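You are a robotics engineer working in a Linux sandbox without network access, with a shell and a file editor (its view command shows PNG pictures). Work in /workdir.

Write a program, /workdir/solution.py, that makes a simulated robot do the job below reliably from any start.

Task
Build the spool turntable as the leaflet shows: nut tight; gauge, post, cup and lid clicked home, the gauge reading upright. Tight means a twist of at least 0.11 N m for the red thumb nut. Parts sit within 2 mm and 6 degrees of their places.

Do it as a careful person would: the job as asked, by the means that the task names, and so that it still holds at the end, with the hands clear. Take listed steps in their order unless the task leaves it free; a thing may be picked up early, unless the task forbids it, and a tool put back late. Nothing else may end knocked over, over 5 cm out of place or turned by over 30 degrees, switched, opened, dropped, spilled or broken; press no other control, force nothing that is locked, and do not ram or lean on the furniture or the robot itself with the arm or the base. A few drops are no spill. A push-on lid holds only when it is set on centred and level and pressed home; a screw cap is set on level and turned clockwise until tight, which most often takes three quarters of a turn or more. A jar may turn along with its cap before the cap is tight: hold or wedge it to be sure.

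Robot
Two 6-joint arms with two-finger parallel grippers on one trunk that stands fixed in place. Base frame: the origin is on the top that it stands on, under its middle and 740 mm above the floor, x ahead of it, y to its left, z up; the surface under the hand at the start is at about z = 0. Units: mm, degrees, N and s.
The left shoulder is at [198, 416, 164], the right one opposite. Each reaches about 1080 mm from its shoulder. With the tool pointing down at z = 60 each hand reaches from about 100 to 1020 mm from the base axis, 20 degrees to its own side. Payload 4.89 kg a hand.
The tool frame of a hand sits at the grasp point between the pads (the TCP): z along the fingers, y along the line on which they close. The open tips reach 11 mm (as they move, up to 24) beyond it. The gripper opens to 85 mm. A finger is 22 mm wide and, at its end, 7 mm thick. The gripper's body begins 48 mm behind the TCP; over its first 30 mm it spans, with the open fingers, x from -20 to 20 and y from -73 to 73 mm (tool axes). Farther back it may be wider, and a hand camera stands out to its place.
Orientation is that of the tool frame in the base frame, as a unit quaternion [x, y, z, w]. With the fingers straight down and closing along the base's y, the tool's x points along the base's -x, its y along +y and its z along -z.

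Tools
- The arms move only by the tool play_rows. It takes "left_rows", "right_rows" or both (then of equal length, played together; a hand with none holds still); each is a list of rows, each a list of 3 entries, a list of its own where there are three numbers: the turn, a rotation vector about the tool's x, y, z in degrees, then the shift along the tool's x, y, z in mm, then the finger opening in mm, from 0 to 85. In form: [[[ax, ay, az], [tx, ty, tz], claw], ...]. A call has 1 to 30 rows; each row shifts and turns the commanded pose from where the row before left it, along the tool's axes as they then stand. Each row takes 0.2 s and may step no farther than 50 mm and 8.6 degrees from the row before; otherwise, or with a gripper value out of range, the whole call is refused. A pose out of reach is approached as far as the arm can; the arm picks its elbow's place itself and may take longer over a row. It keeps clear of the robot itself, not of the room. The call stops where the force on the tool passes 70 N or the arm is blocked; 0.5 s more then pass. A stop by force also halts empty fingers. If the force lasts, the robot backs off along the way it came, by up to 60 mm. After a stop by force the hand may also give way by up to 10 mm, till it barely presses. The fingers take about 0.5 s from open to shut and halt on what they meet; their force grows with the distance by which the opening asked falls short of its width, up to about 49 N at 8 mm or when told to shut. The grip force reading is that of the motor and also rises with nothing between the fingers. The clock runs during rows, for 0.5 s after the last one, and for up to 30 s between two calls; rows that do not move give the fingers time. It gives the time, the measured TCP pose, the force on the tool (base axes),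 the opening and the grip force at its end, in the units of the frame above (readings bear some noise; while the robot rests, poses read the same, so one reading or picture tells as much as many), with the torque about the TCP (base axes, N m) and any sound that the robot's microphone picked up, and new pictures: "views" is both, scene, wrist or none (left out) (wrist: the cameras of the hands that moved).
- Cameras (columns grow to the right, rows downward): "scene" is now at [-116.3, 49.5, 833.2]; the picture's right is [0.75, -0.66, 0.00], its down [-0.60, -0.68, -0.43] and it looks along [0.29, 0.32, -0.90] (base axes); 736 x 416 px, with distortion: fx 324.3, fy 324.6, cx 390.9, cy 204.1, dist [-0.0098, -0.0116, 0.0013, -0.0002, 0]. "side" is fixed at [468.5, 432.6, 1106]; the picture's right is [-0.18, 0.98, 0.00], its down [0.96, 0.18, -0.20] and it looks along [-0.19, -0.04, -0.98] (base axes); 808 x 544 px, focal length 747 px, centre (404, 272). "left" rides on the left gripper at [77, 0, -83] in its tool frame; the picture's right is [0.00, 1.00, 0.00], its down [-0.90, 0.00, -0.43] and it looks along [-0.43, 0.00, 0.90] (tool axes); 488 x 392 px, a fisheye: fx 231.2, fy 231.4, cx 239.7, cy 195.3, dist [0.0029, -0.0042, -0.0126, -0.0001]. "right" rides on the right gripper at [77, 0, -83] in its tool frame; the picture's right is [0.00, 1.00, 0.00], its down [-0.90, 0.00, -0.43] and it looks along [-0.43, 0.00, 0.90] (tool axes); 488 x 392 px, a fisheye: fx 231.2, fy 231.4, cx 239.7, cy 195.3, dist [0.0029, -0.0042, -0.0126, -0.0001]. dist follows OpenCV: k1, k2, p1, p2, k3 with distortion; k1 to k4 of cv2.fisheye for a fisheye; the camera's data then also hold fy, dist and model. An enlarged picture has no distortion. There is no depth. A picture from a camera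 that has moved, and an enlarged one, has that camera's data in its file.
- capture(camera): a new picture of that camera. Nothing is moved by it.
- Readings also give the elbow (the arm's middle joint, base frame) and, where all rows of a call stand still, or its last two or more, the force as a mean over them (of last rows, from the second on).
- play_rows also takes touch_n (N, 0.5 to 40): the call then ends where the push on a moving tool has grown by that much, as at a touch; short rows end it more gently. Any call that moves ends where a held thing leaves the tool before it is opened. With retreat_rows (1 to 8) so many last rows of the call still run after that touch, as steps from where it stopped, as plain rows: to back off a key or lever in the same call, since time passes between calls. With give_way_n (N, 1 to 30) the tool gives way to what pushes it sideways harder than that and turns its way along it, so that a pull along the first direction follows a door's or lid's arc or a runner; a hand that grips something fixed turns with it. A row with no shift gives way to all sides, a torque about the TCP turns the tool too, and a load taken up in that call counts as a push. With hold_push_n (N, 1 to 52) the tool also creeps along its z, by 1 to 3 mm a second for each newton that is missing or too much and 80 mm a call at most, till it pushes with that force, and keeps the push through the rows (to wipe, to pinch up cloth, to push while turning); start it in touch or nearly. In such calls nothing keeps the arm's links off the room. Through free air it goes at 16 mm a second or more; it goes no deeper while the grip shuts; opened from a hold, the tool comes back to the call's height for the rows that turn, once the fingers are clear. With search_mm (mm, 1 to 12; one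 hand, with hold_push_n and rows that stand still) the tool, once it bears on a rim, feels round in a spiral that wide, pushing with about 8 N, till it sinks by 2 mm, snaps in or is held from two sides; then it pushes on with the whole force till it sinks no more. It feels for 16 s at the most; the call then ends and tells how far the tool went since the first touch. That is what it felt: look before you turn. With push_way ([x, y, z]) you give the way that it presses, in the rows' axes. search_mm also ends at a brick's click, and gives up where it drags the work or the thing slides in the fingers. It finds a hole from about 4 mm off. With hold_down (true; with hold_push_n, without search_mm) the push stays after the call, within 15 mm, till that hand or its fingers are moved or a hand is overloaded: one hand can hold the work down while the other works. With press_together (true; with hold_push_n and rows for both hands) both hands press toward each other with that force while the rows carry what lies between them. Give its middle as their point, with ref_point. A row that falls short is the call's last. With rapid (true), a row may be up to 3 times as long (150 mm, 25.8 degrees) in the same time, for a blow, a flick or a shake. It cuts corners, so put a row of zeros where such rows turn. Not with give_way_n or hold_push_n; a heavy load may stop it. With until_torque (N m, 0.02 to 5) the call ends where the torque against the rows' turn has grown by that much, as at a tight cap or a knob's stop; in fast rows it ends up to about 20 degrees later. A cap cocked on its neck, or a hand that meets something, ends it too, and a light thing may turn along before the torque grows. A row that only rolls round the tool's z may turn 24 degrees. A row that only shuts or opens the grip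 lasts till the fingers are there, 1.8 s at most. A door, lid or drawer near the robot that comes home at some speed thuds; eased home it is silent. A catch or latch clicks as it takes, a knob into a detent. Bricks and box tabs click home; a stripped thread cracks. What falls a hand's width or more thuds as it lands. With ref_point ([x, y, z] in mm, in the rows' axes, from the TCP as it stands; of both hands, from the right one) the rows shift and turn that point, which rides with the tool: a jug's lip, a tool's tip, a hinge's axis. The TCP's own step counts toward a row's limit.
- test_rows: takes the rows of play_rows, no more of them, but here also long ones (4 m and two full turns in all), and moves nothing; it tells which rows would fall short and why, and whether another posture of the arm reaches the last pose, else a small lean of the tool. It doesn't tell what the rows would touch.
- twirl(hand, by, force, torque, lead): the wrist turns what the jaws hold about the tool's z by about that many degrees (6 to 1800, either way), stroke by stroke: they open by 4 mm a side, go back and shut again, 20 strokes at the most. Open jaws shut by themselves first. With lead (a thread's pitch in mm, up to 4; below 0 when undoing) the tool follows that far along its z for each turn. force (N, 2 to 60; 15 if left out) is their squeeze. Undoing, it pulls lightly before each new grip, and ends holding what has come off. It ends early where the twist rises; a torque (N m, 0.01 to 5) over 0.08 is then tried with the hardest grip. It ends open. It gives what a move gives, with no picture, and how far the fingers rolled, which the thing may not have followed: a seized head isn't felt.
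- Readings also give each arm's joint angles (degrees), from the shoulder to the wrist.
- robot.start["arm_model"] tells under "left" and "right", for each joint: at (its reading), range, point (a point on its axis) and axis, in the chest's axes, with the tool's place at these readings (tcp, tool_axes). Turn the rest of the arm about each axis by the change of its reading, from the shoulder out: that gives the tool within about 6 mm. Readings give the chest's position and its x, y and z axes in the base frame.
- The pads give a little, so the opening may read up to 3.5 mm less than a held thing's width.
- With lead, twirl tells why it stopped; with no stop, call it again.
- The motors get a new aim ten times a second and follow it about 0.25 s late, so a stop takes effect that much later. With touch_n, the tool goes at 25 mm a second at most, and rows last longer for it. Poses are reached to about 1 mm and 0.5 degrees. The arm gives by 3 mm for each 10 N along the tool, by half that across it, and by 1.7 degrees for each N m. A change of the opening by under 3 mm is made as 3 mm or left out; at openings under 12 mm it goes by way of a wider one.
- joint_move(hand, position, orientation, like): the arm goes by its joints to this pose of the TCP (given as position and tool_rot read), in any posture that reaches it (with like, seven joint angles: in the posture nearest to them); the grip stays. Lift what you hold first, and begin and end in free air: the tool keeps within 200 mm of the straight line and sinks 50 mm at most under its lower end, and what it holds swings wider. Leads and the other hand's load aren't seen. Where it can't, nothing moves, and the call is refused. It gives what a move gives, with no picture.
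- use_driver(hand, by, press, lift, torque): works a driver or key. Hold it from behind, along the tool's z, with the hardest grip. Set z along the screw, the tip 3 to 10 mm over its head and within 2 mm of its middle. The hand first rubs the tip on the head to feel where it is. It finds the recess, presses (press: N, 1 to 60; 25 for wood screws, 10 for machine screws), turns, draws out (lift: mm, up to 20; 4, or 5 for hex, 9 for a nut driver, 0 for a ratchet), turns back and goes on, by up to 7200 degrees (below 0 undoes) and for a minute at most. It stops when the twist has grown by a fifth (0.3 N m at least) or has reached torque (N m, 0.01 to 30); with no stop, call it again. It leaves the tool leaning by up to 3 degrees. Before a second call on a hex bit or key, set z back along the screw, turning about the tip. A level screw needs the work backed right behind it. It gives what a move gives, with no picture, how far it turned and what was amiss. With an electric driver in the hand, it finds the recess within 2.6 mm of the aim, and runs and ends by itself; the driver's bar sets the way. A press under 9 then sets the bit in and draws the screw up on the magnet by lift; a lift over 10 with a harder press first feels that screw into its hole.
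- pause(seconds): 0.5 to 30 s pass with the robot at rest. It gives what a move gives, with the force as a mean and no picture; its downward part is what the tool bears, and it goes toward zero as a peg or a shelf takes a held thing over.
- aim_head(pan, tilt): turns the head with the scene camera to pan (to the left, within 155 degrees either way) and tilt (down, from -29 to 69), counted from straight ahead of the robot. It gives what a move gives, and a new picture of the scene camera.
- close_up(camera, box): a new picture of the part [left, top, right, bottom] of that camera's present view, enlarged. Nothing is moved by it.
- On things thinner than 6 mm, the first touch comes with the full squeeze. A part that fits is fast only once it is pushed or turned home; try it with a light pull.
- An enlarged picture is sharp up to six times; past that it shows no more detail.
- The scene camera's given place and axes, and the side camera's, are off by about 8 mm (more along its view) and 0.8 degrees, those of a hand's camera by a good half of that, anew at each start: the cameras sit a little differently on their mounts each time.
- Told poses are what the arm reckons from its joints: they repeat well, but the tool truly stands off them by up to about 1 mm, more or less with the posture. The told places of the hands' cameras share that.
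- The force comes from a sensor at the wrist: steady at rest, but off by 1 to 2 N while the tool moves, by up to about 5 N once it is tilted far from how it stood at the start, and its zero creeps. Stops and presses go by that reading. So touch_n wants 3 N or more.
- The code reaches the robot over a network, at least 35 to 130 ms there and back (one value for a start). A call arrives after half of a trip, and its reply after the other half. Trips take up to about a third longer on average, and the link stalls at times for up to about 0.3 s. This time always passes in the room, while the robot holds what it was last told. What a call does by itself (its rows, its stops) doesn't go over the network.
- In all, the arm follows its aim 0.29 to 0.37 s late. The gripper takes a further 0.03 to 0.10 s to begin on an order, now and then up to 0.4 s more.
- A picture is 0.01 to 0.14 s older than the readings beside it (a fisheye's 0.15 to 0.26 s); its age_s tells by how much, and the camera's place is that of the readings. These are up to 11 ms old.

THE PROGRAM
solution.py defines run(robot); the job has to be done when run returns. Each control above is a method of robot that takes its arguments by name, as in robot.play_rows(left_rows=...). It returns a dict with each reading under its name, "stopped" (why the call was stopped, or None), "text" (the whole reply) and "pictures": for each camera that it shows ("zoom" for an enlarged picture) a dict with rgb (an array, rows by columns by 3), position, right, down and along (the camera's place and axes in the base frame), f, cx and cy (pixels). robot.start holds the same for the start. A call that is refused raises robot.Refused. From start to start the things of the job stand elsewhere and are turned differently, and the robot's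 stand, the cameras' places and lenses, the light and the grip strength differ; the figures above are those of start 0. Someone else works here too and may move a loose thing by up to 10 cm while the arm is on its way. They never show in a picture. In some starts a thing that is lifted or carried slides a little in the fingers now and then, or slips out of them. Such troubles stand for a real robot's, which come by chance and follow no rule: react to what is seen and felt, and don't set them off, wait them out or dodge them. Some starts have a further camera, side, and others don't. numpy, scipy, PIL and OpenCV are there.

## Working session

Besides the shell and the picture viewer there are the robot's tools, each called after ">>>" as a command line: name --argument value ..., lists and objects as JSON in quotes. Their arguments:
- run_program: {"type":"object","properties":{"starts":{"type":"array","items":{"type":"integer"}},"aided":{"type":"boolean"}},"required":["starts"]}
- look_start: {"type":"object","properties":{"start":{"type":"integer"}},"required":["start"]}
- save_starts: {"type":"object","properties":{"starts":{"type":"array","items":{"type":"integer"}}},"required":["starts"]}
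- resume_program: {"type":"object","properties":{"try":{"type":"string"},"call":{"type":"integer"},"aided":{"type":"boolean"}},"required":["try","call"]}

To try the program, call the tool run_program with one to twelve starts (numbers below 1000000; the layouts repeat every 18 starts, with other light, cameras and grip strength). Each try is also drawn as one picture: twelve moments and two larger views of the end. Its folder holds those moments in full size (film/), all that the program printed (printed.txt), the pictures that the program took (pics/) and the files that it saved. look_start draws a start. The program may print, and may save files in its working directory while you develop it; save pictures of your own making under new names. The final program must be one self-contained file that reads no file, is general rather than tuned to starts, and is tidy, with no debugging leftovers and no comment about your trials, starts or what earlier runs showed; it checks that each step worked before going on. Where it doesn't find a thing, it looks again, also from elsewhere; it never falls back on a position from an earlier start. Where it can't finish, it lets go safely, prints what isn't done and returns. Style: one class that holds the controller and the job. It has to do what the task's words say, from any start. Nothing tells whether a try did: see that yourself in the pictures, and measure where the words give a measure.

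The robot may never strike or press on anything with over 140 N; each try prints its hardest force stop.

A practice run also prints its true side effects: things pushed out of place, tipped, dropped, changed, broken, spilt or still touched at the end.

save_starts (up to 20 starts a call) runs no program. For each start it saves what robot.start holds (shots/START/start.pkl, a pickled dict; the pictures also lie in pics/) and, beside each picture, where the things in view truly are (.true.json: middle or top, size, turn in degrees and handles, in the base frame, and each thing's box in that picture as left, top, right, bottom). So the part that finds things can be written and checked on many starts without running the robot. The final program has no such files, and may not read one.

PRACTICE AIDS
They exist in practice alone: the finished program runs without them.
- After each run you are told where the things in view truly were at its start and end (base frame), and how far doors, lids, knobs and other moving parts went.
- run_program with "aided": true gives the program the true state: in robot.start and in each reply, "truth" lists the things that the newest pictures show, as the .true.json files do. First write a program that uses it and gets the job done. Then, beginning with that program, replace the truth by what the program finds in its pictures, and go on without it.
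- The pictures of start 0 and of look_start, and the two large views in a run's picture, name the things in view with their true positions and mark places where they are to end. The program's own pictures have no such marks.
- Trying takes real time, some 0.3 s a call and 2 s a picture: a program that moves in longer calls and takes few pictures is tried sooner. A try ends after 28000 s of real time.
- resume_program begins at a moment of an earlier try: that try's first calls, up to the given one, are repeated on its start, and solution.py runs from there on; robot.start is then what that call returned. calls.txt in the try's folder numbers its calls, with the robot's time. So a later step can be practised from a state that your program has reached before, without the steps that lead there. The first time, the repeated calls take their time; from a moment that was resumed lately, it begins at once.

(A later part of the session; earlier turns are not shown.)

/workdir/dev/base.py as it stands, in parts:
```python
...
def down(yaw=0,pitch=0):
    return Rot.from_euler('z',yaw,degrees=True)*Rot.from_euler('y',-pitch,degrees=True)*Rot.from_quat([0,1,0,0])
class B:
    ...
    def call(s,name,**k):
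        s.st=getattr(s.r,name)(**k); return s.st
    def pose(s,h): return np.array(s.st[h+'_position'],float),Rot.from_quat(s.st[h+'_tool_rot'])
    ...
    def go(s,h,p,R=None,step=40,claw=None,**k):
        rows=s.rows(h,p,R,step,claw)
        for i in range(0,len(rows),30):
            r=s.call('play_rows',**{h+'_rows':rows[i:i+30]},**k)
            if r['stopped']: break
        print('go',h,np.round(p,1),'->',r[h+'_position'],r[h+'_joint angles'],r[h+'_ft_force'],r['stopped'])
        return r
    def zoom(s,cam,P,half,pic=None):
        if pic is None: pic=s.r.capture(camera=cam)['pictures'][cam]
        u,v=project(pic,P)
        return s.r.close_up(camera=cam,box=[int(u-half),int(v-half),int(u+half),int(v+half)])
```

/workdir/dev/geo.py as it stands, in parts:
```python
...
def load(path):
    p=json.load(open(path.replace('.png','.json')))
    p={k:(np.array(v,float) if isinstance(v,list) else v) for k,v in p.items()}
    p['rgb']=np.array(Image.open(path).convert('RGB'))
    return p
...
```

>>> run_program --starts '[0]'

```text
start 0: the program ran to its end; ended at 11 s after 16 calls; force stops 0; side effects: none; picture: runs/004_start0/film.png
truly, at the start (base frame, mm): turntable base middle [312.0, 419.0, 31.0], turned -98.0 degrees; race disc middle [270.0, 618.0, 7.0], turned -88.0 degrees; ball cage middle [221.0, 767.0, 7.0], turned -84.0 degrees; spool platter middle [191.0, 222.0, 10.0], turned -85.0 degrees; sample spool middle [484.0, 95.0, 22.0], turned -75.0 degrees; steel ball middle [375.0, 704.0, 13.0], turned -79.0 degrees; steel ball middle [384.0, 658.0, 13.0], turned -79.0 degrees; steel ball middle [393.0, 613.0, 13.0], turned -79.0 degrees; steel ball middle [421.0, 712.0, 13.0], turned -79.0 degrees; steel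 ball middle [429.0, 667.0, 13.0], turned -79.0 degrees; steel ball middle [438.0, 622.0, 13.0], turned -79.0 degrees; felt plug middle [382.0, 150.0, 9.0], turned -109.0 degrees; desiccant pod middle [310.0, 719.0, 20.0], turned -82.0 degrees; desiccant pod middle [458.0, 822.0, 20.0], turned -83.0 degrees; red thumb nut middle [280.0, 80.0, 7.0], turned -100.0 degrees; wiper post middle [379.0, 221.0, 24.0], turned -108.0 degrees
truly, at the end (base frame, mm): turntable base middle [312.0, 419.0, 31.0], turned -98.0 degrees; race disc middle [270.0, 618.0, 7.0], turned -88.0 degrees; ball cage middle [221.0, 767.0, 7.0], turned -84.0 degrees; spool platter middle [191.0, 222.0, 10.0], turned -85.0 degrees; sample spool middle [484.0, 95.0, 22.0], turned -75.0 degrees; steel ball middle [375.0, 704.0, 13.0], turned -79.0 degrees; steel ball middle [384.0, 658.0, 13.0], turned -79.0 degrees; steel ball middle [393.0, 613.0, 13.0], turned -79.0 degrees; steel ball middle [421.0, 712.0, 13.0], turned -79.0 degrees; steel ball middle [429.0, 667.0, 13.0], turned -79.0 degrees; steel ball middle [438.0, 622.0, 13.0], turned -79.0 degrees; felt plug middle [382.0, 150.0, 9.0], turned -109.0 degrees; desiccant pod middle [310.0, 719.0, 20.0], turned -82.0 degrees; desiccant pod middle [458.0, 822.0, 20.0], turned -83.0 degrees; red thumb nut middle [280.0, 80.0, 7.0], turned -100.0 degrees; wiper post middle [379.0, 221.0, 24.0], turned -108.0 degrees
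h the tool turned by [0.0, 30.0, 0.0] degrees about the base axes)", 'left hand would fall short': "row 1, 2 (row 1: the arm would meet the robot's body; short by 123.0 mm and 0.0 degrees; no clear posture reaches the last pose from here; it does with the tool turned by [0.0, 30.0, 0.0] degrees about the base axes)"}
left [88, 546, 30] {'stopped': None, 'text': 'left hand would fall short: row 1, 2 (row 1: the arm would meet the other arm; short by 74.0 mm and 0.0 degrees; no clear posture reaches the last pose from here)', 'left hand would fall short': 'row 1, 2 (row 1: the arm would meet the other arm; short by 74.0 mm and 0.0 degrees; no clear posture reaches the last pose from here)'}
right [300, 350, 30] {'stopped': None, 'text': 'right hand would fall short: row 2 (row 2: the arm would meet the other arm; short by 166.0 mm and 0.0 degrees; no clear posture reaches the last pose from here; it does with the tool turned by [15.0, 0.0, 0.0] degrees about the base axes)', 'right hand would fall short': 'row 2 (row 2: the arm would meet the other arm; short by 166.0 mm and 0.0 degrees; no clear posture reaches the last pose from here; it does with the tool turned by [15.0, 0.0, 0.0] degrees about the base axes)'}
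right [220, 340, 30] {'stopped': None, 'text': 'right hand would fall short: row 1, 2 (row 1: the arm would meet the other arm; short by 70.0 mm and 0.0 degrees; no clear posture reaches the last pose from here)', 'right hand would fall short': 'row 1, 2 (row 1: the arm would meet the other arm; short by 70.0 mm and 0.0 degrees; no clear posture reaches the last pose from here)'}
right [210, 440, 30] {'stopped': None, 'text': 'right hand would fall short: row 1, 2 (row 1: the arm would meet the other arm; short by 152.0 mm and 0.0 degrees; no clear posture reaches the last pose from here)', 'right hand would fall short': 'row 1, 2 (row 1: the arm would meet the other arm; short by 152.0 mm and 0.0 degrees; no clear posture reaches the last pose from here)'}
right [66, 285, 30] {'stopped': None, 'text': 'right hand would fall short: row 1, 2 (row 1: the arm would meet the other arm; short by 6.0 mm and 0.0 degrees; no clear posture reaches the last pose from here)', 'right hand would fall short': 'row 1, 2 (row 1: the arm would meet the other arm; short by 6.0 mm and 0.0 degrees; no clear posture reaches the last pose from here)'}
right [3, 174, 30] {'stopped': None, 'text': 'every row is in reach', 'every row is in reach': ''}
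[129.9 917.1 336.3]
```

```bash
cd /workdir; d=$(ls -d runs/* | tail -1); cat $d/printed.txt | cut -c1-900; python3 - $d <<'E'
from PIL import Image
import glob,sys
fs=sorted(glob.glob(sys.argv[1]+'/pics/*scene.png'))[1:]
W=Image.new('RGB',(736*2,416*2))
for j,f in enumerate(fs): W.paste(Image.open(f),((j%2)*736,(j//2)*416))
W.save('/tmp/a.png')
E
```

```text
left [300, 420, 30] {'stopped': None, 'text': "left hand would fall short: row 2 (row 2: the arm would meet the robot's body; short by 9.0 mm and 0.0 degrees; no clear posture reaches the last pose from here; it does with the tool turned by [-15.0, 0.0, 0.0] degrees about the base axes)", 'left hand would fall short': "row 2 (row 2: the arm would meet the robot's body; short by 9.0 mm and 0.0 degrees; no clear posture reaches the last pose from here; it does with the tool turned by [-15.0, 0.0, 0.0] degrees about the base axes)"}
left [260, 420, 30] {'stopped': None, 'text': "left hand would fall short: row 1, 2 (row 1: the arm would meet the robot's body; short by 49.0 mm and 0.0 degrees; no clear posture reaches the last pose from here; it does with the tool turned by [-11.0, 11.0, 0.0] degrees about the base axes)", 'left hand would fall short': "row 1, 2 (row 1: the arm would meet the robot's body; short by 49.0 mm and 0.0 degrees; no clear posture reaches the last pose from here; it does with the tool turned by [-11.0, 11.0, 0.0] degrees about the base axes)"}
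left [240, 420, 30] {'stopped': None, 'text': "left hand would fall short: row 1, 2 (row 1: the arm would meet the robot's body; short by 94.0 mm and 0.0 degrees; no clear posture reaches the last pose from here; it does with the tool turned by [-11.0, 11.0, 0.0] degrees about the base axes)", 'left hand would fall short': "row 1, 2 (row 1: the arm would meet the robot's body; short by 94.0 mm and 0.0 degrees; no clear posture reaches the last pose from here; it does with the tool turned by [-11.0, 11.0, 0.0] degrees about the base axes)"}
left [220, 420, 30] {'stopped': None, 'text': "left hand would fall short: row 1, 2 (row 1: the arm would meet the robot's body; short by 104.0 mm and 0.0 degrees; no clear posture reaches the last pose from here; it does with the tool turned by [-21.0, 21.0, 0.0] degrees about the base axes)", 'left hand would fall short': "row 1, 2 (row 1: the arm would meet the robot's body; short by 104.0 mm and 0.0 degrees; no clear posture reaches the last pose from here; it does with the tool turned by [-21.0, 21.0, 0.0] degrees about the base axes)"}
left [200, 420, 30] {'stopped': None, 'text': "left hand would fall short: row 1, 2 (row 1: the arm would meet the robot's body; short by 123.0 mm and 0.0 degrees; no clear posture reaches the last pose from here; it does with the tool turned by [0.0, 30.0, 0.0] degrees about the base axes)", 'left hand would fall short': "row 1, 2 (row 1: the arm would meet the robot's body; short by 123.0 mm and 0.0 degrees; no clear posture reaches the last pose from here; it does with the tool turned by [0.0, 30.0, 0.0] degrees about the base axes)"}
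left [88, 546, 30] {'stopped': None, 'text': 'left hand would fall short: row 1, 2 (row 1: the arm would meet the other arm; short by 74.0 mm and 0.0 degrees; no clear posture reaches the last pose from here)', 'left hand would fall short': 'row 1, 2 (row 1: the arm would meet the other arm; short by 74.0 mm and 0.0 degrees; no clear posture reaches the last pose from here)'}
right [300, 350, 30] {'stopped': None, 'text': 'right hand would fall short: row 2 (row 2: the arm would meet the other arm; short by 166.0 mm and 0.0 degrees; no clear posture reaches the last pose from here; it does with the tool turned by [15.0, 0.0, 0.0] degrees about the base axes)', 'right hand would fall short': 'row 2 (row 2: the arm would meet the other arm; short by 166.0 mm and 0.0 degrees; no clear posture reaches the last pose from here; it does with the tool turned by [15.0, 0.0, 0.0] degrees about the base axes)'}
right [220, 340, 30] {'stopped': None, 'text': 'right hand would fall short: row 1, 2 (row 1: the arm would meet the other arm; short by 70.0 mm and 0.0 degrees; no clear posture reaches the last pose from here)', 'right hand would fall short': 'row 1, 2 (row 1: the arm would meet the other arm; short by 70.0 mm and 0.0 degrees; no clear posture reaches the last pose from here)'}
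right [210, 440, 30] {'stopped': None, 'text': 'right hand would fall short: row 1, 2 (row 1: the arm would meet the other arm; short by 152.0 mm and 0.0 degrees; no clear posture reaches the last pose from here)', 'right hand would fall short': 'row 1, 2 (row 1: the arm would meet the other arm; short by 152.0 mm and 0.0 degrees; no clear posture reaches the last pose from here)'}
right [66, 285, 30] {'stopped': None, 'text': 'right hand would fall short: row 1, 2 (row 1: the arm would meet the other arm; short by 6.0 mm and 0.0 degrees; no clear posture reaches the last pose from here)', 'right hand would fall short': 'row 1, 2 (row 1: the arm would meet the other arm; short by 6.0 mm and 0.0 degrees; no clear posture reaches the last pose from here)'}
right [3, 174, 30] {'stopped': None, 'text': 'every row is in reach', 'every row is in reach': ''}
[129.9 917.1 336.3]
```

View /tmp/a.png

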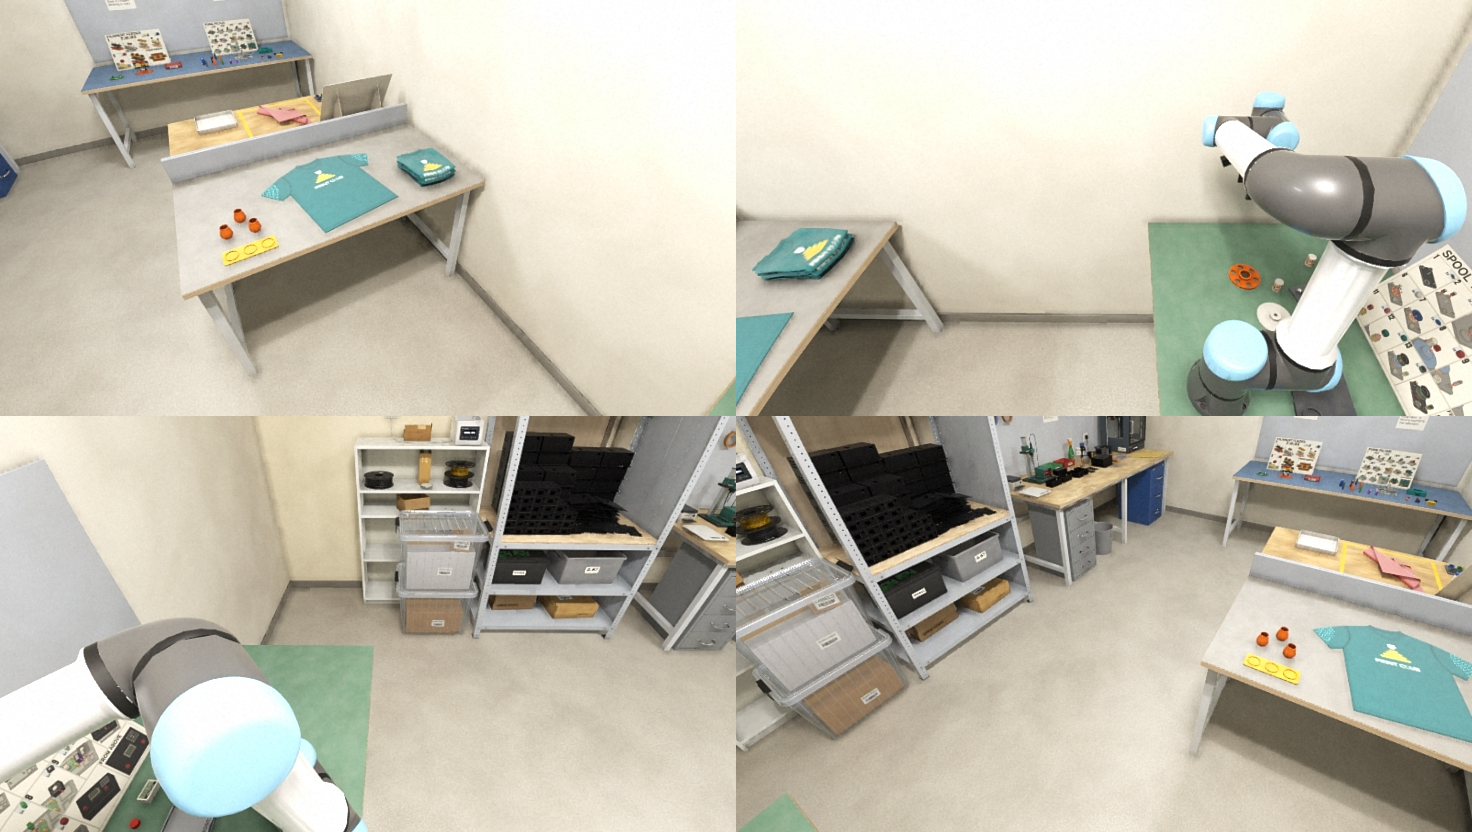

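```bash
cd /workdir; cat >> dev/base.py <<'E'
SIDE={'left':1.,'right':-1.}
def fk(h,q):
    m=SIDE[h]; q1,q2,_,q4,q5,q6,q7=np.radians(q); th=-m*q1
    e=np.array([np.cos(th),np.sin(th),0]); n=m*np.array([np.sin(th),-np.cos(th),0]); z=np.array([0,0,1.])
    o=np.array([60,420*m,164.]); sh=o+138*n
    el=o+425*(np.sin(q2)*e+np.cos(q2)*z)
    w1=el+392*(np.sin(q2+q4)*e+np.cos(q2+q4)*z)
    ph=q5-q2-q4; u=np.cos(ph)*e+np.sin(ph)*z; v=-np.sin(ph)*e+np.cos(ph)*z
    W=w1+134*n+100*u
    d=-np.sin(q6)*v+np.cos(q6)*n
    x0=-u; x=Rot.from_rotvec(-m*d*q7).apply(x0)
    R=np.array([x,np.cross(d,x),d]).T
    return W+242*d,R,dict(el=el,w1=w1,W=W,n=n,e=e,u=u)
def ik(h,p,R):
    m=SIDE[h]; M=R.as_matrix(); d=M[:,2]; o=np.array([60,420*m,164.]); W=np.array(p,float)-242*d-o
    r=np.hypot(W[0],W[1]); out=[]; z=np.array([0,0,1.])
    if r<134.5: return out
    for back in (0,1):
        a=np.arcsin(134/r); th=np.arctan2(W[1],W[0])+m*(np.pi-a if back else a)
        e=np.array([np.cos(th),np.sin(th),0]); n=m*np.array([np.sin(th),-np.cos(th),0])
        for flip in (1,-1):
            q6=flip*np.arccos(np.clip(d@n,-1,1)); v=-(d-np.cos(q6)*n)/np.sin(q6)
            ph=np.arctan2(-v@e,v@z); u=np.cos(ph)*e+np.sin(ph)*z
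            w=W-100*u; s,hh=w@e,w[2]; c=(s*s+hh*hh-425**2-392**2)/(2*425*392)
            if abs(c)>1: continue
            q4=np.arccos(c); q2=np.arctan2(s,hh)-np.arctan2(392*np.sin(q4),425+392*c)
            q7=-m*np.arctan2(np.cross(-u,M[:,0])@d,-u@M[:,0])
            q=np.degrees([-m*th,q2,0,q4,ph+q2+q4,q6,q7]); q[0]=(q[0]+180)%360-180;q[1]=(q[1]+180)%360-180; q[4]=(q[4]+76)%360-76
            if abs(q[0])<170 and -95<q[1]<112 and 2<q[3]<164 and -66<q[4]<273 and abs(q[6])<175: out.append((back,flip,q))
    return out
E
python3 - <<'E'
import sys; sys.path.insert(0,'/workdir/dev')
from base import *
import pickle
np.set_printoptions(precision=2,suppress=True,linewidth=200)
for i in (0,6,13):
    s=pickle.load(open(f'/workdir/shots/{i}/start.pkl','rb'))
    for h in SIDE:
        q=s[h+'_joint angles']; p,R,_=fk(h,q); R0=Rot.from_quat(s[h+'_tool_rot'])
        print(h,p-s[h+'_position'],(R0.inv()*Rot.from_matrix(R)).as_rotvec(degrees=True),q,ik(h,s[h+'_position'],R0))
print(fk('left',[-32.4, -29.2, 0.0, 125.9, 113.7, 79.0, -30.7])[:2],ik('left',[449.7, 454.2, 291.7],down(0,20)))
E
```

```text
left [-0.6  -0.03  0.22] [ 0. -0.  0.] [-88.5, 2.9, 0.0, 100.8, 103.7, 90.0, -88.5] [(0, 1, array([-88.43,   2.93,   0.  , 100.8 , 103.73,  90.  , -88.43])), (1, 1, array([121.43, -92.41,   0.  ,  65.42, -26.99,  90.  , 121.43]))]
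right [-0.23  0.1  -0.06] [-0.07  0.04  0.  ] [41.7, 8.6, 0.0, 85.9, 94.6, 90.0, 41.7] [(0, 1, array([41.71,  8.63,  0.  , 85.86, 94.57, 90.08, 41.71])), (0, -1, array([  41.71,   38.93,    0.  ,   42.39,  261.4 ,  -90.08, -138.29])), (1, 1, array([-111.12,  -79.53,    0.  ,   42.4 ,  -37.17,   89.89, -111.12])), (1, -1, array([-111.12,  -90.17,    0.  ,   85.85,  175.64,  -89.89,   68.88]))]
left [-0.06  0.03 -0.21] [ 0.   0.  -0.1] [-43.0, -22.8, 0.0, 109.7, 86.9, 90.0, -42.9] [(0, 1, array([-42.99, -22.79,   0.  , 109.66,  86.87,  90.  , -42.99])), (0, -1, array([-42.99,   4.71,   0.  ,  86.8 , 271.51, -90.  , 137.01]))]
right [ 0.25 -0.04  0.15] [-0.  0.  0.] [35.3, 15.0, 0.0, 78.3, 93.3, 90.0, 35.3] [(0, 1, array([35.32, 14.98,  0.  , 78.35, 93.33, 90.  , 35.32])), (0, -1, array([  35.32,   50.26,    0.  ,   22.52,  252.78,  -90.  , -144.68])), (1, 1, array([-119.55,  -71.85,    0.  ,   22.52,  -49.34,   90.  , -119.55])), (1, -1, array([-119.55,  -89.56,    0.  ,   78.35,  168.79,  -90.  ,   60.45]))]
left [-0.07  0.06  0.26] [-0.05 -0.09 -0.01] [-30.3, -22.0, 0.0, 109.7, 87.8, 90.0, -30.4] [(0, 1, array([-30.28, -21.93,   0.  , 109.67,  87.74,  90.  , -30.4 ])), (0, -1, array([-30.28,   5.56,   0.  ,  86.38, 271.94, -90.  , 149.6 ])), (1, 1, array([-166.44,  -87.6 ,    0.  ,   86.38,   -1.22,   90.  , -166.56])), (1, -1, array([-166.44,  -81.18,    0.  ,  109.67,  208.49,  -90.  ,   13.44]))]
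right [0.28 0.02 0.45] [-0.07 -0.07 -0.01] [42.0, 8.9, 0.0, 82.3, 91.3, 90.0, 42.1] [(0, 1, array([42.02,  8.93,  0.  , 82.3 , 91.23, 90.  , 42.13])), (0, -1, array([  42.02,   40.49,    0.  ,   36.51,  257.  ,  -90.  , -137.87])), (1, 1, array([-110.97,  -75.47,    0.  ,   36.51,  -38.96,   90.  , -110.86])), (1, -1, array([-110.97,  -87.19,    0.  ,   82.3 ,  175.11,  -90.  ,   69.14]))]
(array([449.58, 453.84, 291.32]), array([[-0.94,  0.  ,  0.34],
       [-0.  ,  1.  , -0.01],
       [-0.34, -0.01, -0.94]])) [(0, 1, array([-32.07, -29.09,   0.  , 125.79, 113.84,  79.54, -30.49])), (1, 1, array([-160.64,  -90.13,    0.  ,   97.77,  -11.3 ,   83.49, -161.73])), (1, -1, array([-160.64,  -88.17,    0.  ,  126.13,  199.01,  -83.49,   18.27]))]
```

```bash
cd /workdir; cat dev/base.py > solution.py; cat >> solution.py <<'E'
import json,re
def run(robot):
    b=B(robot); out=[]
    az=40; e=np.array([np.cos(np.radians(az)),np.sin(np.radians(az)),0]); o=np.array([60,420,0.])
    b.go('right',[450,-300,330],down(0))
    for flip in (1,-1):
        p=o+e*380+[0,0,250]; R=down(az if flip>0 else az+180)
        if flip<0: p=o+e*300+[0,0,200]
        qs=[q for bk,f,q in ik('left',p,R) if not bk and f==flip]; print(qs)
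        try:
            r=b.call('joint_move',hand='left',position=p.tolist(),orientation=R.as_quat().tolist(),like=qs[0].tolist()); print(r['text'])
        except robot.Refused as ex:
            print(ex); continue
        p0,R0=b.pose('left'); y0=az if flip>0 else az+180
        for z in (20,80):
            for dy in range(-150,181,30):
                for pitch in (-45,-30,-15,0,15,30):
                    R1=down(y0+dy); R2=down(y0+dy,pitch); p1=o+e*(420 if flip>0 else 300)+[0,0,z]; p2=o+e*80+[0,0,z]
                    rows=[[[0,0,-dy],R0.inv().apply(p1-p0).tolist(),40],[(R1.inv()*R2).as_rotvec(degrees=True).tolist(),[0,0,0],40],[[0,0,0],R2.inv().apply(p2-p1).tolist(),40]]
                    t=robot.test_rows(left_rows=rows)['text']
                    out.append([flip,z,(y0+dy-az+180)%360-180,pitch,t])
    json.dump(out,open('reach.json','w'))
E
```

```text
(no output)
```

>>> run_program --starts '[0]'

```text
start 0: the program crashed; ended at 27 s after 146 calls; force stops 0; side effects: none; picture: runs/005_start0/film.png
truly, at the start (base frame, mm): turntable base middle [312.0, 419.0, 31.0], turned -98.0 degrees; race disc middle [270.0, 618.0, 7.0], turned -88.0 degrees; ball cage middle [221.0, 767.0, 7.0], turned -84.0 degrees; spool platter middle [191.0, 222.0, 10.0], turned -85.0 degrees; sample spool middle [484.0, 95.0, 22.0], turned -75.0 degrees; steel ball middle [375.0, 704.0, 13.0], turned -79.0 degrees; steel ball middle [384.0, 658.0, 13.0], turned -79.0 degrees; steel ball middle [393.0, 613.0, 13.0], turned -79.0 degrees; steel ball middle [421.0, 712.0, 13.0], turned -79.0 degrees; steel ball middle [429.0, 667.0, 13.0], turned -79.0 degrees; steel ball middle [438.0, 622.0, 13.0], turned -79.0 degrees; felt plug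 middle [382.0, 150.0, 9.0], turned -109.0 degrees; desiccant pod middle [310.0, 719.0, 20.0], turned -82.0 degrees; desiccant pod middle [458.0, 822.0, 20.0], turned -83.0 degrees; red thumb nut middle [280.0, 80.0, 7.0], turned -100.0 degrees; wiper post middle [379.0, 221.0, 24.0], turned -108.0 degrees
truly, at the end (base frame, mm): turntable base middle [312.0, 419.0, 31.0], turned -98.0 degrees; race disc middle [270.0, 618.0, 7.0], turned -88.0 degrees; ball cage middle [221.0, 767.0, 7.0], turned -84.0 degrees; spool platter middle [191.0, 222.0, 10.0], turned -85.0 degrees; sample spool middle [484.0, 95.0, 22.0], turned -75.0 degrees; steel ball middle [375.0, 704.0, 13.0], turned -79.0 degrees; steel ball middle [384.0, 658.0, 13.0], turned -79.0 degrees; steel ball middle [393.0, 613.0, 13.0], turned -79.0 degrees; steel ball middle [421.0, 712.0, 13.0], turned -79.0 degrees; steel ball middle [429.0, 667.0, 13.0], turned -79.0 degrees; steel ball middle [438.0, 622.0, 13.0], turned -79.0 degrees; felt plug middle [382.0, 150.0, 9.0], turned -109.0 degrees; desiccant pod middle [310.0, 719.0, 20.0], turned -82.0 degrees; desiccant pod middle [458.0, 822.0, 20.0], turned -83.0 degrees; red thumb nut middle [280.0, 80.0, 7.0], turned -100.0 degrees; wiper post middle [379.0, 221.0, 24.0], turned -108.0 degrees
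go right [ 450 -300  330] -> [449.8, -300.6, 329.5] [-2.3, -14.6, 0.0, 105.2, 90.6, 89.8, -2.3] [-0.2, 0.1, -0.4] None
[array([-60.64835897, -17.63701128,   0.        , 118.9686194 ,
       101.33160812,  90.        , -20.64835897])]
time_s: 4.9
left_position: [351.0, 663.5, 250.2]
left_tool_rot: [-0.343, 0.939, 0.0, 0.0]
left_ft_force: [0.3, 0.6, 0.2]
left_wrist_torque: [-0.12, 0.06, 0.01]
left_width: 85.2
left_gripper_force: 0.0
left_joint angles: [-60.6, -17.7, 0.0, 119.0, 101.2, 90.0, -20.5]
left_elbow: [2.9, 304.1, 569.2]
right_position: [450.0, -300.5, 329.6]
right_tool_rot: [0.0, 1.0, 0.0, 0.0]
right_ft_force: [0.0, 0.2, -0.2]
right_wrist_torque: [-0.02, 0.01, -0.01]
right_width: 85.2
right_gripper_force: 0.0
right_joint angles: [-2.1, -14.5, 0.0, 105.1, 90.6, 90.0, -2.1]
right_elbow: [-45.9, -409.0, 575.1]
chest position: [-0.1, -0.0, 164.1]
chest axes: [[1.0, 0.0, 0.0], [0.0, 1.0, 0.0], [0.0, 0.0, 1.0]]
head pan, tilt: [48.6, 64.4]
[]
Traceback (most recent call last):
  File "solution.py", line 84, in run
    r=b.call('joint_move',hand='left',position=p.tolist(),orientation=R.as_quat().tolist(),like=qs[0].tolist()); print(r['text'])
                                                                                                ~~^^^
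IndexError: list index out of range
```

```bash
cd /workdir; d=$(ls -d runs/* | tail -1); ls $d; python3 - $d <<'E'
import json,sys,re,collections
D=json.load(open(sys.argv[1]+'/reach.json'))
T=collections.OrderedDict()
for flip,z,yaw,pitch,t in D:
    m=re.search(r'row (\d): (.*?); short by ([\d.]+)',t)
    s='ok' if not m else (f'{80+float(m[3]):.0f}' if m[1]=='3' else 'r'+m[1])+{'the arm would meet the robot\'s body':'b','the arm would meet the other arm':'o'}.get(m[2],m[2][:6].replace(' ','_'))
    T.setdefault((flip,z,yaw),[]).append(s)
for k,v in T.items(): print(k,' '.join('%10s'%x for x in v))
print(set(re.sub(r'[\d.]+','',re.search(r'row \d: (.*?);',t[-1])[1]) for t in D if 'row ' in t[-1] and 'short' in t[-1]))
E
```

```text
calls.txt
film
film.png
pics
printed.txt
solution.pyTraceback (most recent call last):
  File "<stdin>", line 2, in <module>
FileNotFoundError: [Errno 2] No such file or directory: 'runs/005_start0/reach.json'
```

```bash
cd /workdir; sed -i 's/p=o+e\*300+\[0,0,200\]/p=o+e*300+[0,0,140]/' solution.py
```

```text
(no output)
```

>>> run_program --starts '[0]'

```text
start 0: the program ran to its end; ended at 55 s after 291 calls; force stops 0; side effects: none; picture: runs/006_start0/film.png
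truly, at the start (base frame, mm): turntable base middle [312.0, 419.0, 31.0], turned -98.0 degrees; race disc middle [270.0, 618.0, 7.0], turned -88.0 degrees; ball cage middle [221.0, 767.0, 7.0], turned -84.0 degrees; spool platter middle [191.0, 222.0, 10.0], turned -85.0 degrees; sample spool middle [484.0, 95.0, 22.0], turned -75.0 degrees; steel ball middle [375.0, 704.0, 13.0], turned -79.0 degrees; steel ball middle [384.0, 658.0, 13.0], turned -79.0 degrees; steel ball middle [393.0, 613.0, 13.0], turned -79.0 degrees; steel ball middle [421.0, 712.0, 13.0], turned -79.0 degrees; steel ball middle [429.0, 667.0, 13.0], turned -79.0 degrees; steel ball middle [438.0, 622.0, 13.0], turned -79.0 degrees; felt plug middle [382.0, 150.0, 9.0], turned -109.0 degrees; desiccant pod middle [310.0, 719.0, 20.0], turned -82.0 degrees; desiccant pod middle [458.0, 822.0, 20.0], turned -83.0 degrees; red thumb nut middle [280.0, 80.0, 7.0], turned -100.0 degrees; wiper post middle [379.0, 221.0, 24.0], turned -108.0 degrees
truly, at the end (base frame, mm): turntable base middle [312.0, 419.0, 31.0], turned -98.0 degrees; race disc middle [270.0, 618.0, 7.0], turned -88.0 degrees; ball cage middle [221.0, 767.0, 7.0], turned -84.0 degrees; spool platter middle [191.0, 222.0, 10.0], turned -85.0 degrees; sample spool middle [484.0, 95.0, 22.0], turned -75.0 degrees; steel ball middle [375.0, 704.0, 13.0], turned -79.0 degrees; steel ball middle [384.0, 658.0, 13.0], turned -79.0 degrees; steel ball middle [393.0, 613.0, 13.0], turned -79.0 degrees; steel ball middle [421.0, 712.0, 13.0], turned -79.0 degrees; steel ball middle [429.0, 667.0, 13.0], turned -79.0 degrees; steel ball middle [438.0, 622.0, 13.0], turned -79.0 degrees; felt plug middle [382.0, 150.0, 9.0],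 turned -109.0 degrees; desiccant pod middle [310.0, 719.0, 20.0], turned -82.0 degrees; desiccant pod middle [458.0, 822.0, 20.0], turned -83.0 degrees; red thumb nut middle [280.0, 80.0, 7.0], turned -100.0 degrees; wiper post middle [379.0, 221.0, 24.0], turned -108.0 degrees
go right [ 450 -300  330] -> [450.2, -300.6, 329.2] [-2.3, -14.6, 0.0, 105.2, 90.6, 89.8, -2.3] [-0.1, 0.1, -0.3] None
[array([-60.64835897, -17.63701128,   0.        , 118.9686194 ,
       101.33160812,  90.        , -20.64835897])]
time_s: 4.9
left_position: [351.6, 663.7, 250.0]
left_tool_rot: [-0.341, 0.94, 0.0, -0.002]
left_ft_force: [-0.1, 0.5, 0.0]
left_wrist_torque: [-0.08, 0.01, 0.02]
left_width: 85.2
left_gripper_force: 0.0
left_joint angles: [-60.5, -17.5, 0.0, 118.8, 101.2, 90.0, -20.7]
left_elbow: [2.9, 305.1, 569.2]
right_position: [450.0, -300.5, 329.3]
right_tool_rot: [0.0, 1.0, 0.0, 0.0]
right_ft_force: [-0.1, 0.2, -0.2]
right_wrist_torque: [-0.02, -0.02, 0.0]
right_width: 85.2
right_gripper_force: 0.0
right_joint angles: [-2.1, -14.5, 0.0, 105.1, 90.6, 90.0, -2.1]
right_elbow: [-46.0, -408.9, 575.1]
chest position: [-0.1, 0.1, 164.1]
chest axes: [[1.0, 0.0, 0.0], [0.0, 1.0, 0.0], [0.0, 0.0, 1.0]]
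head pan, tilt: [48.6, 64.4]
[array([-66.53002102,   4.67591848,   0.        , 116.95549328,
       -58.36858824, -90.        , -26.53002102])]
time_s: 32.4
left_position: [289.7, 612.7, 140.1]
left_tool_rot: [0.939, 0.344, 0.0, 0.001]
left_ft_force: [0.5, -0.1, 0.2]
left_wrist_torque: [0.04, 0.05, 0.03]
left_width: 85.2
left_gripper_force: 0.2
left_joint angles: [-66.6, 4.7, 0.0, 117.0, -58.4, -90.0, -26.4]
left_elbow: [79.9, 448.9, 588.0]
right_position: [450.1, -300.3, 329.3]
right_tool_rot: [0.0, 1.0, 0.0, 0.0]
right_ft_force: [-0.5, 0.2, 0.1]
right_wrist_torque: [0.0, -0.07, 0.0]
right_width: 85.2
right_gripper_force: 0.1
right_joint angles: [-2.1, -14.5, 0.0, 105.1, 90.6, 90.0, -2.1]
right_elbow: [-46.0, -408.9, 575.1]
chest position: [-0.1, 0.1, 164.1]
chest axes: [[1.0, 0.0, 0.0], [0.0, 1.0, 0.0], [0.0, 0.0, 1.0]]
head pan, tilt: [48.6, 64.4]
```

```bash
cd /workdir; d=$(ls -d runs/* | tail -1); ls $d; python3 - $d <<'E'
import json,sys,re,collections
D=json.load(open(sys.argv[1]+'/reach.json'))
T=collections.OrderedDict()
for flip,z,yaw,pitch,t in D:
    m=re.search(r'row (\d): (.*?); short by ([\d.]+)',t)
    s='ok' if not m else (f'{80+float(m[3]):.0f}' if m[1]=='3' else 'r'+m[1])+{'the arm would meet the robot\'s body':'b','the arm would meet the other arm':'o'}.get(m[2],m[2][:6].replace(' ','_'))
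    T.setdefault((flip,z,yaw),[]).append(s)
for k,v in T.items(): print(k,' '.join('%10s'%x for x in v))
print(set(re.sub(r'[\d.]+','',re.search(r'row \d: (.*?);',t[-1])[1]) for t in D if 'row ' in t[-1] and 'short' in t[-1]))
E
```

```text
calls.txt
film
film.png
pics
printed.txt
reach.json
solution.py
(1, 20, -150)       397b       371b       318b  307joint_  312joint_  336joint_
(1, 20, -120)       318b       317b       289b       255b       200b  175joint_
(1, 20, -90)       217b       241b       255b       255b       235b       200b
(1, 20, -60)       145b       177b       220b       255b       282b       296b
(1, 20, -30)       121b       133b       192b       255b       314b       371b
(1, 20, 0)        97b       121b       179b       255b       327b       396b
(1, 20, 30)       121b       157b       197b       255b       318b       371b
(1, 20, 60)       163b       192b       214b       255b       289b       317b
(1, 20, 90)       209b       214b       235b       255b       255b       241b
(1, 20, 120)       283b       296b       282b       255b       220b       177b
(1, 20, 150)       417b       371b       314b       255b       192b       133b
(1, 20, -180)        r2b       396b       327b       255b       179b       116b
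(1, 80, -150)       390b       352b  298joint_  307joint_  312joint_  336joint_
(1, 80, -120)       314b       289b       250b       198b       188b  175joint_
(1, 80, -90)       179b       201b       205b       192b       209b       220b
(1, 80, -60)       142b       141b       168b       209b       243b       267b
(1, 80, -30)       126b       129b       167b       208b       258b       338b
(1, 80, 0)       109b       130b       159b       195b       288b       373b
(1, 80, 30)       135b       150b       192b       226b       282b       352b
(1, 80, 60)       155b       186b       209b       221b       250b       289b
(1, 80, 90)       221b       220b       209b       194b       205b       201b
(1, 80, 120)       280b       267b       243b       209b       168b       141b
(1, 80, 150)       399b       338b       258b       208b       167b       129b
(1, 80, -180)        r2b       373b       288b       192b       159b       130b
(-1, 20, 30)   r2joint_   r2joint_   r2joint_  301joint_  296joint_  290joint_
(-1, 20, 60)   r2joint_       193b       209b       216b       200b       205b
(-1, 20, 90)       215b       214b       207b       189b       169b       171b
(-1, 20, 120)       251b       246b       227b       193b       161b       154b
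(-1, 20, 150)        r2b       278b       235b       193b       145b       124b
(-1, 20, -180)        r2b       299b       235b       183b       139b        99b
(-1, 20, -150)        r2b       274b       223b       193b       157b       124b
(-1, 20, -120)       200b       205b       193b       193b       176b       154b
(-1, 20, -90)       171b       171b       169b       186b       197b       197b
(-1, 20, -60)       145b       153b       161b       193b       226b       246b
(-1, 20, -30)   r2joint_       124b       146b       193b       235b       278b
(-1, 20, 0)   r2joint_       121b       154b       183b       235b       299b
(-1, 80, 30)   r2joint_   r2joint_   r2joint_  301joint_  296joint_  288joint_
(-1, 80, 60)   r2joint_       200b       213b       219b       218b       190b
(-1, 80, 90)       222b       219b       208b       191b       164b       154b
(-1, 80, 120)       278b       263b       240b       207b       164b       142b
(-1, 80, 150)        r2b       284b       246b       205b       163b       128b
(-1, 80, -180)        r2b       282b       235b       190b       156b   r2joint_
(-1, 80, -150)       297b       246b       222b       194b       164b   r2joint_
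(-1, 80, -120)       174b       179b       194b       194b       185b       167b
(-1, 80, -90)       151b       154b       160b       187b       205b       215b
(-1, 80, -60)       143b       142b       164b       207b       240b       263b
(-1, 80, -30)   r2joint_       128b       163b       205b       246b       284b
(-1, 80, 0)   r2joint_   r2joint_       157b       193b       246b       288b
{'joint  at its end ( is at the shoulder)', "the arm would meet the robot's body"}
```

```bash
cd /workdir; cat dev/base.py > solution.py; cat >> solution.py <<'E'
import json,re
def run(robot):
    b=B(robot); out=[]
    for q in ([-130,-20,0,110,90,90,0],[-168,-20,0,110,90,90,0]):
        p,R,_=fk('left',q)
        r=b.call('joint_move',hand='left',position=p.tolist(),orientation=Rot.from_matrix(R).as_quat().tolist(),like=q); print(r['left_joint angles'],r['left_position'],r['time_s'])
    robot.aim_head(pan=45,tilt=60)
    b.go('right',[400,150,200],down(60))
    p0,R0=b.pose('right')
    for y in (280,340,400,440,470,500,550):
        for x in (60,110,160,190,220,260,310,360):
            for pitch in (0,12,25):
                az=np.degrees(np.arctan2(y+420,x-60)); R=down(az,pitch); p1=np.array([x+150,y-80,100]); p2=np.array([x,y,50])
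                rows=[[(R0.inv()*R).as_rotvec(degrees=True).tolist(),R0.inv().apply(p1-p0).tolist(),40],[[0,0,0],R.inv().apply(p2-p1).tolist(),40]]
                out.append([x,y,pitch,robot.test_rows(right_rows=rows)['text']])
    json.dump(out,open('reach.json','w'))
E
```

```text
(no output)
```

>>> run_program --starts '[0]'

```text
start 0: the program ran to its end; ended at 35 s after 172 calls; force stops 0; side effects: none; picture: runs/007_start0/film.png
truly, at the start (base frame, mm): turntable base middle [312.0, 419.0, 31.0], turned -98.0 degrees; race disc middle [270.0, 618.0, 7.0], turned -88.0 degrees; ball cage middle [221.0, 767.0, 7.0], turned -84.0 degrees; spool platter middle [191.0, 222.0, 10.0], turned -85.0 degrees; sample spool middle [484.0, 95.0, 22.0], turned -75.0 degrees; steel ball middle [375.0, 704.0, 13.0], turned -79.0 degrees; steel ball middle [384.0, 658.0, 13.0], turned -79.0 degrees; steel ball middle [393.0, 613.0, 13.0], turned -79.0 degrees; steel ball middle [421.0, 712.0, 13.0], turned -79.0 degrees; steel ball middle [429.0, 667.0, 13.0], turned -79.0 degrees; steel ball middle [438.0, 622.0, 13.0], turned -79.0 degrees; felt plug middle [382.0, 150.0, 9.0], turned -109.0 degrees; desiccant pod middle [310.0, 719.0, 20.0], turned -82.0 degrees; desiccant pod middle [458.0, 822.0, 20.0], turned -83.0 degrees; red thumb nut middle [280.0, 80.0, 7.0], turned -100.0 degrees; wiper post middle [379.0, 221.0, 24.0], turned -108.0 degrees
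truly, at the end (base frame, mm): turntable base middle [312.0, 419.0, 31.0], turned -98.0 degrees; race disc middle [270.0, 618.0, 7.0], turned -88.0 degrees; ball cage middle [221.0, 767.0, 7.0], turned -84.0 degrees; spool platter middle [191.0, 222.0, 10.0], turned -85.0 degrees; sample spool middle [484.0, 95.0, 22.0], turned -75.0 degrees; steel ball middle [375.0, 704.0, 13.0], turned -79.0 degrees; steel ball middle [384.0, 658.0, 13.0], turned -79.0 degrees; steel ball middle [393.0, 613.0, 13.0], turned -79.0 degrees; steel ball middle [421.0, 712.0, 13.0], turned -79.0 degrees; steel ball middle [429.0, 667.0, 13.0], turned -79.0 degrees; steel ball middle [438.0, 622.0, 13.0], turned -79.0 degrees; felt plug middle [382.0, 150.0, 9.0], turned -109.0 degrees; desiccant pod middle [310.0, 719.0, 20.0], turned -82.0 degrees; desiccant pod middle [458.0, 822.0, 20.0], turned -83.0 degrees; red thumb nut middle [280.0, 80.0, 7.0], turned -100.0 degrees; wiper post middle [379.0, 221.0, 24.0], turned -108.0 degrees
[-130.0, -20.0, 0.0, 110.1, 90.2, 89.9, 0.1] [-60.4, 771.8, 321.0] 2.7
[-168.4, -20.1, 0.0, 110.1, 89.9, 89.6, -0.4] [-251.3, 622.6, 321.2] 4.4
go right [400 150 200] -> [400.3, 149.9, 199.3] [47.5, 24.1, 0.0, 82.3, 106.5, 90.0, -12.5] [-0.1, 0.2, 0.0] None
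```

```bash
cd /workdir; d=$(ls -d runs/* | tail -1); python3 - $d <<'E'
import json,sys,re,collections
D=json.load(open(sys.argv[1]+'/reach.json'))
for P in (0,12,25):
  T=collections.OrderedDict(); print('pitch',P,' x=60,110,160,190,220,260,310,360')
  for x,y,pitch,t in D:
    if pitch!=P: continue
    m=re.search(r'row (\d): (.*?); short by ([\d.]+)',t)
    s='ok' if not m else f'{float(m[3]):.0f}'+{'the arm would meet the robot\'s body':'b','the arm would meet the other arm':'o'}.get(m[2],m[2][:3].replace(' ','_'))+('' if 'no clear' in t else '*')
    T.setdefault(y,[]).append(s)
  for k,v in T.items(): print(k,' '.join('%8s'%x for x in v))
print(set(re.sub(r'[\d.]+','',t[-1])[:260] for t in D if 'no clear' not in t[-1]))
E
```

```text
pitch 0  x=60,110,160,190,220,260,310,360
280       ok       ok       ok       ok       ok       ok       ok       ok
340      77o      57b      29b       4b       ok       ok       ok       ok
400     132b     101b      53b      26b       ok       ok       ok       ok
440     166o     119b      69b      36b       7b       ok       ok       ok
470       4o     125o      73b      55b      36b      12b    33joi    21joi
500      14o     134o     105b      87b      75b   155joi    26joi    52joi
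550      35b      13b    21joi    31joi    43joi    58joi    78joi   100joi
pitch 12  x=60,110,160,190,220,260,310,360
280       ok       ok       ok       ok       ok       ok       ok       ok
340      62o      58b      29b       ok       ok       ok       ok       ok
400     132b     100b      50b      26b       ok       ok       ok       ok
440     161o     115b      69b      36b       ok       ok       ok       ok
470     177o     123o      71b      29b       ok       ok       ok       ok
500      12o     126o      64o      46b      28b       ok       ok       ok
550      18o     140b     111b      93b      78b   100joi    21joi    48joi
pitch 25  x=60,110,160,190,220,260,310,360
280       ok       ok       ok       ok       ok       ok       ok       ok
340      64b      61b      28b       ok       ok       ok       ok       ok
400     133b     100b      48b      26b       ok       ok       ok       ok
440     154b     111b      69b      37b       4b       ok       ok       ok
470     173o     122b      71b      30b       ok       ok       ok       ok
500       9o     126o      66o      26o       ok       ok       ok       ok
550      17o     125o      76o      58b      40b      15b       ok       ok
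{'every row is in reach'}
```

>>> save_starts --starts '[18,19,20,21,22,23,24,25,26,27,28,29,30,31,32,33,34,35,40,58]'

```text
shots/18: start.pkl, pics/000_scene.true.json, pics/000_right.true.json, pics/000_left.true.json, pics/000_side.true.json
shots/19: start.pkl, pics/000_scene.true.json, pics/000_right.true.json, pics/000_left.true.json, pics/000_side.true.json
shots/20: start.pkl, pics/000_scene.true.json, pics/000_right.true.json, pics/000_left.true.json, pics/000_side.true.json
shots/21: start.pkl, pics/000_scene.true.json, pics/000_right.true.json, pics/000_left.true.json, pics/000_side.true.json
shots/22: start.pkl, pics/000_scene.true.json, pics/000_right.true.json, pics/000_left.true.json, pics/000_side.true.json
shots/23: start.pkl, pics/000_scene.true.json, pics/000_right.true.json, pics/000_left.true.json, pics/000_side.true.json
shots/24: start.pkl, pics/000_scene.true.json, pics/000_right.true.json, pics/000_left.true.json, pics/000_side.true.json
shots/25: start.pkl, pics/000_scene.true.json, pics/000_right.true.json, pics/000_left.true.json, pics/000_side.true.json
shots/26: start.pkl, pics/000_scene.true.json, pics/000_right.true.json, pics/000_left.true.json, pics/000_side.true.json
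shots/27: start.pkl, pics/000_scene.true.json, pics/000_right.true.json, pics/000_left.true.json, pics/000_side.true.json
shots/28: start.pkl, pics/000_scene.true.json, pics/000_right.true.json, pics/000_left.true.json, pics/000_side.true.json
shots/29: start.pkl, pics/000_scene.true.json, pics/000_right.true.json, pics/000_left.true.json, pics/000_side.true.json
shots/30: start.pkl, pics/000_scene.true.json, pics/000_right.true.json, pics/000_left.true.json, pics/000_side.true.json
shots/31: start.pkl, pics/000_scene.true.json, pics/000_right.true.json, pics/000_left.true.json, pics/000_side.true.json
shots/32: start.pkl, pics/000_scene.true.json, pics/000_right.true.json, pics/000_left.true.json, pics/000_side.true.json
shots/33: start.pkl, pics/000_scene.true.json, pics/000_right.true.json, pics/000_left.true.json, pics/000_side.true.json
shots/34: start.pkl, pics/000_scene.true.json, pics/000_right.true.json, pics/000_left.true.json, pics/000_side.true.json
shots/35: start.pkl, pics/000_scene.true.json, pics/000_right.true.json, pics/000_left.true.json, pics/000_side.true.json
shots/40: start.pkl, pics/000_scene.true.json, pics/000_right.true.json, pics/000_left.true.json, pics/000_side.true.json
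shots/58: start.pkl, pics/000_scene.true.json, pics/000_right.true.json, pics/000_left.true.json, pics/000_side.true.json
```

```bash
cd /workdir; python3 - <<'E'
import json,glob,pickle
for i in list(range(18,36))+[40,58]:
    o=[]
    for k in (i%18,i):
        s=pickle.load(open(f'shots/{k}/start.pkl','rb'))
        th={}
        for f in glob.glob(f'shots/{k}/pics/*.true.json'):
            for t in json.load(open(f))['things']: th[t['name']]=t
        o.append((th['turntable base']['centre'],th['turntable base']['yaw'],th['race disc']['centre'][:2],'side' in s['pictures'],s['left_position']))
    print(i,o[1], o[0][:3]==o[1][:3], s['pictures']['left']['f'])
E
cat dev/base.py > solution.py; cat >> solution.py <<'E'
def run(robot):
    b=B(robot)
    t=robot.start['truth'][0]; a=np.radians(t['yaw']); c=np.array(t['centre'][:2])+np.array([np.cos(a),np.sin(a)])*-25
    b.go('left',[330,750,250],down(0))
    b.go('left',[*c,150],down(0),claw=40)
    r=b.go('left',[*c,55],down(0),views='wrist')
    b.zoom('left',[*c,30],80,r['pictures']['left'])
    r=b.call('play_rows',left_rows=[[[0,0,0],[0,0,0],0]]); b.claw['left']=0; print(r['left_width'],r['left_ft_force'],r['left_gripper_force'],r['left_position'])
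    b.go('left',[c[0]+5,c[1],55],down(0),step=3,touch_n=30)
    b.go('left',[c[0]+15,c[1],55],down(0),step=3,touch_n=30)
    b.go('left',[c[0]+15,c[1],65],down(0),step=3,touch_n=30)
    print(b.call('pause',seconds=1)['text'])
    b.go('left',[c[0]+70,c[1],55],down(0),step=3,touch_n=30)
    r=b.call('play_rows',left_rows=[[[0,0,0],[0,0,0],40]]); b.claw['left']=40
    b.go('left',[c[0]+70,c[1],150],down(0))
E
```

```text
18 ([312.0, 419.0, 31.0], -98.0, [270.0, 618.0], True, [413.6, 447.2, 331.5]) True 231.2
19 ([258.0, 436.0, 31.0], -102.0, [188.0, 628.0], True, [208.0, 914.0, 283.3]) True 231.2
20 ([252.0, 443.0, 31.0], -81.0, [100.0, 644.0], True, [208.1, 915.4, 295.1]) True 231.2
21 ([298.0, 423.0, 31.0], -91.0, [241.0, 625.0], True, [208.0, 919.1, 273.0]) True 231.2
22 ([210.0, 419.0, 31.0], -92.0, [72.0, 627.0], True, [207.9, 914.3, 331.3]) True 231.2
23 ([306.0, 430.0, 31.0], -98.0, [188.0, 629.0], True, [207.5, 918.5, 300.5]) True 231.2
24 ([311.0, 441.0, 31.0], -80.0, [294.0, 643.0], True, [380.4, 531.9, 307.5]) False 231.2
25 ([283.0, 423.0, 31.0], -92.0, [81.0, 553.0], True, [206.8, 927.0, 304.9]) True 231.2
26 ([309.0, 429.0, 31.0], -110.0, [255.0, 624.0], True, [208.2, 912.1, 305.1]) True 231.2
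27 ([272.0, 415.0, 31.0], -94.0, [114.0, 621.0], True, [207.9, 917.9, 271.3]) True 231.2
28 ([303.0, 426.0, 31.0], -97.0, [210.0, 620.0], True, [207.4, 923.8, 312.0]) False 231.2
29 ([251.0, 424.0, 31.0], -96.0, [88.0, 546.0], True, [207.5, 921.1, 318.5]) True 231.2
30 ([249.0, 432.0, 31.0], -69.0, [156.0, 640.0], True, [207.5, 925.0, 331.1]) True 231.2
31 ([366.0, 432.0, 31.0], -96.0, [245.0, 628.0], True, [395.6, 495.8, 338.1]) True 231.2
32 ([242.0, 417.0, 31.0], -90.0, [85.0, 593.0], True, [207.7, 920.3, 246.0]) True 231.2
33 ([295.0, 429.0, 31.0], -103.0, [218.0, 660.0], True, [207.6, 915.5, 269.4]) False 231.2
34 ([243.0, 418.0, 31.0], -82.0, [66.0, 595.0], True, [207.5, 918.9, 330.7]) True 231.2
35 ([311.0, 438.0, 31.0], -102.0, [275.0, 630.0], True, [355.5, 534.0, 288.6]) True 231.2
40 ([210.0, 419.0, 31.0], -92.0, [72.0, 627.0], True, [207.2, 925.0, 300.5]) True 231.2
58 ([210.0, 419.0, 31.0], -92.0, [72.0, 627.0], True, [208.2, 914.8, 253.6]) True 231.2
```

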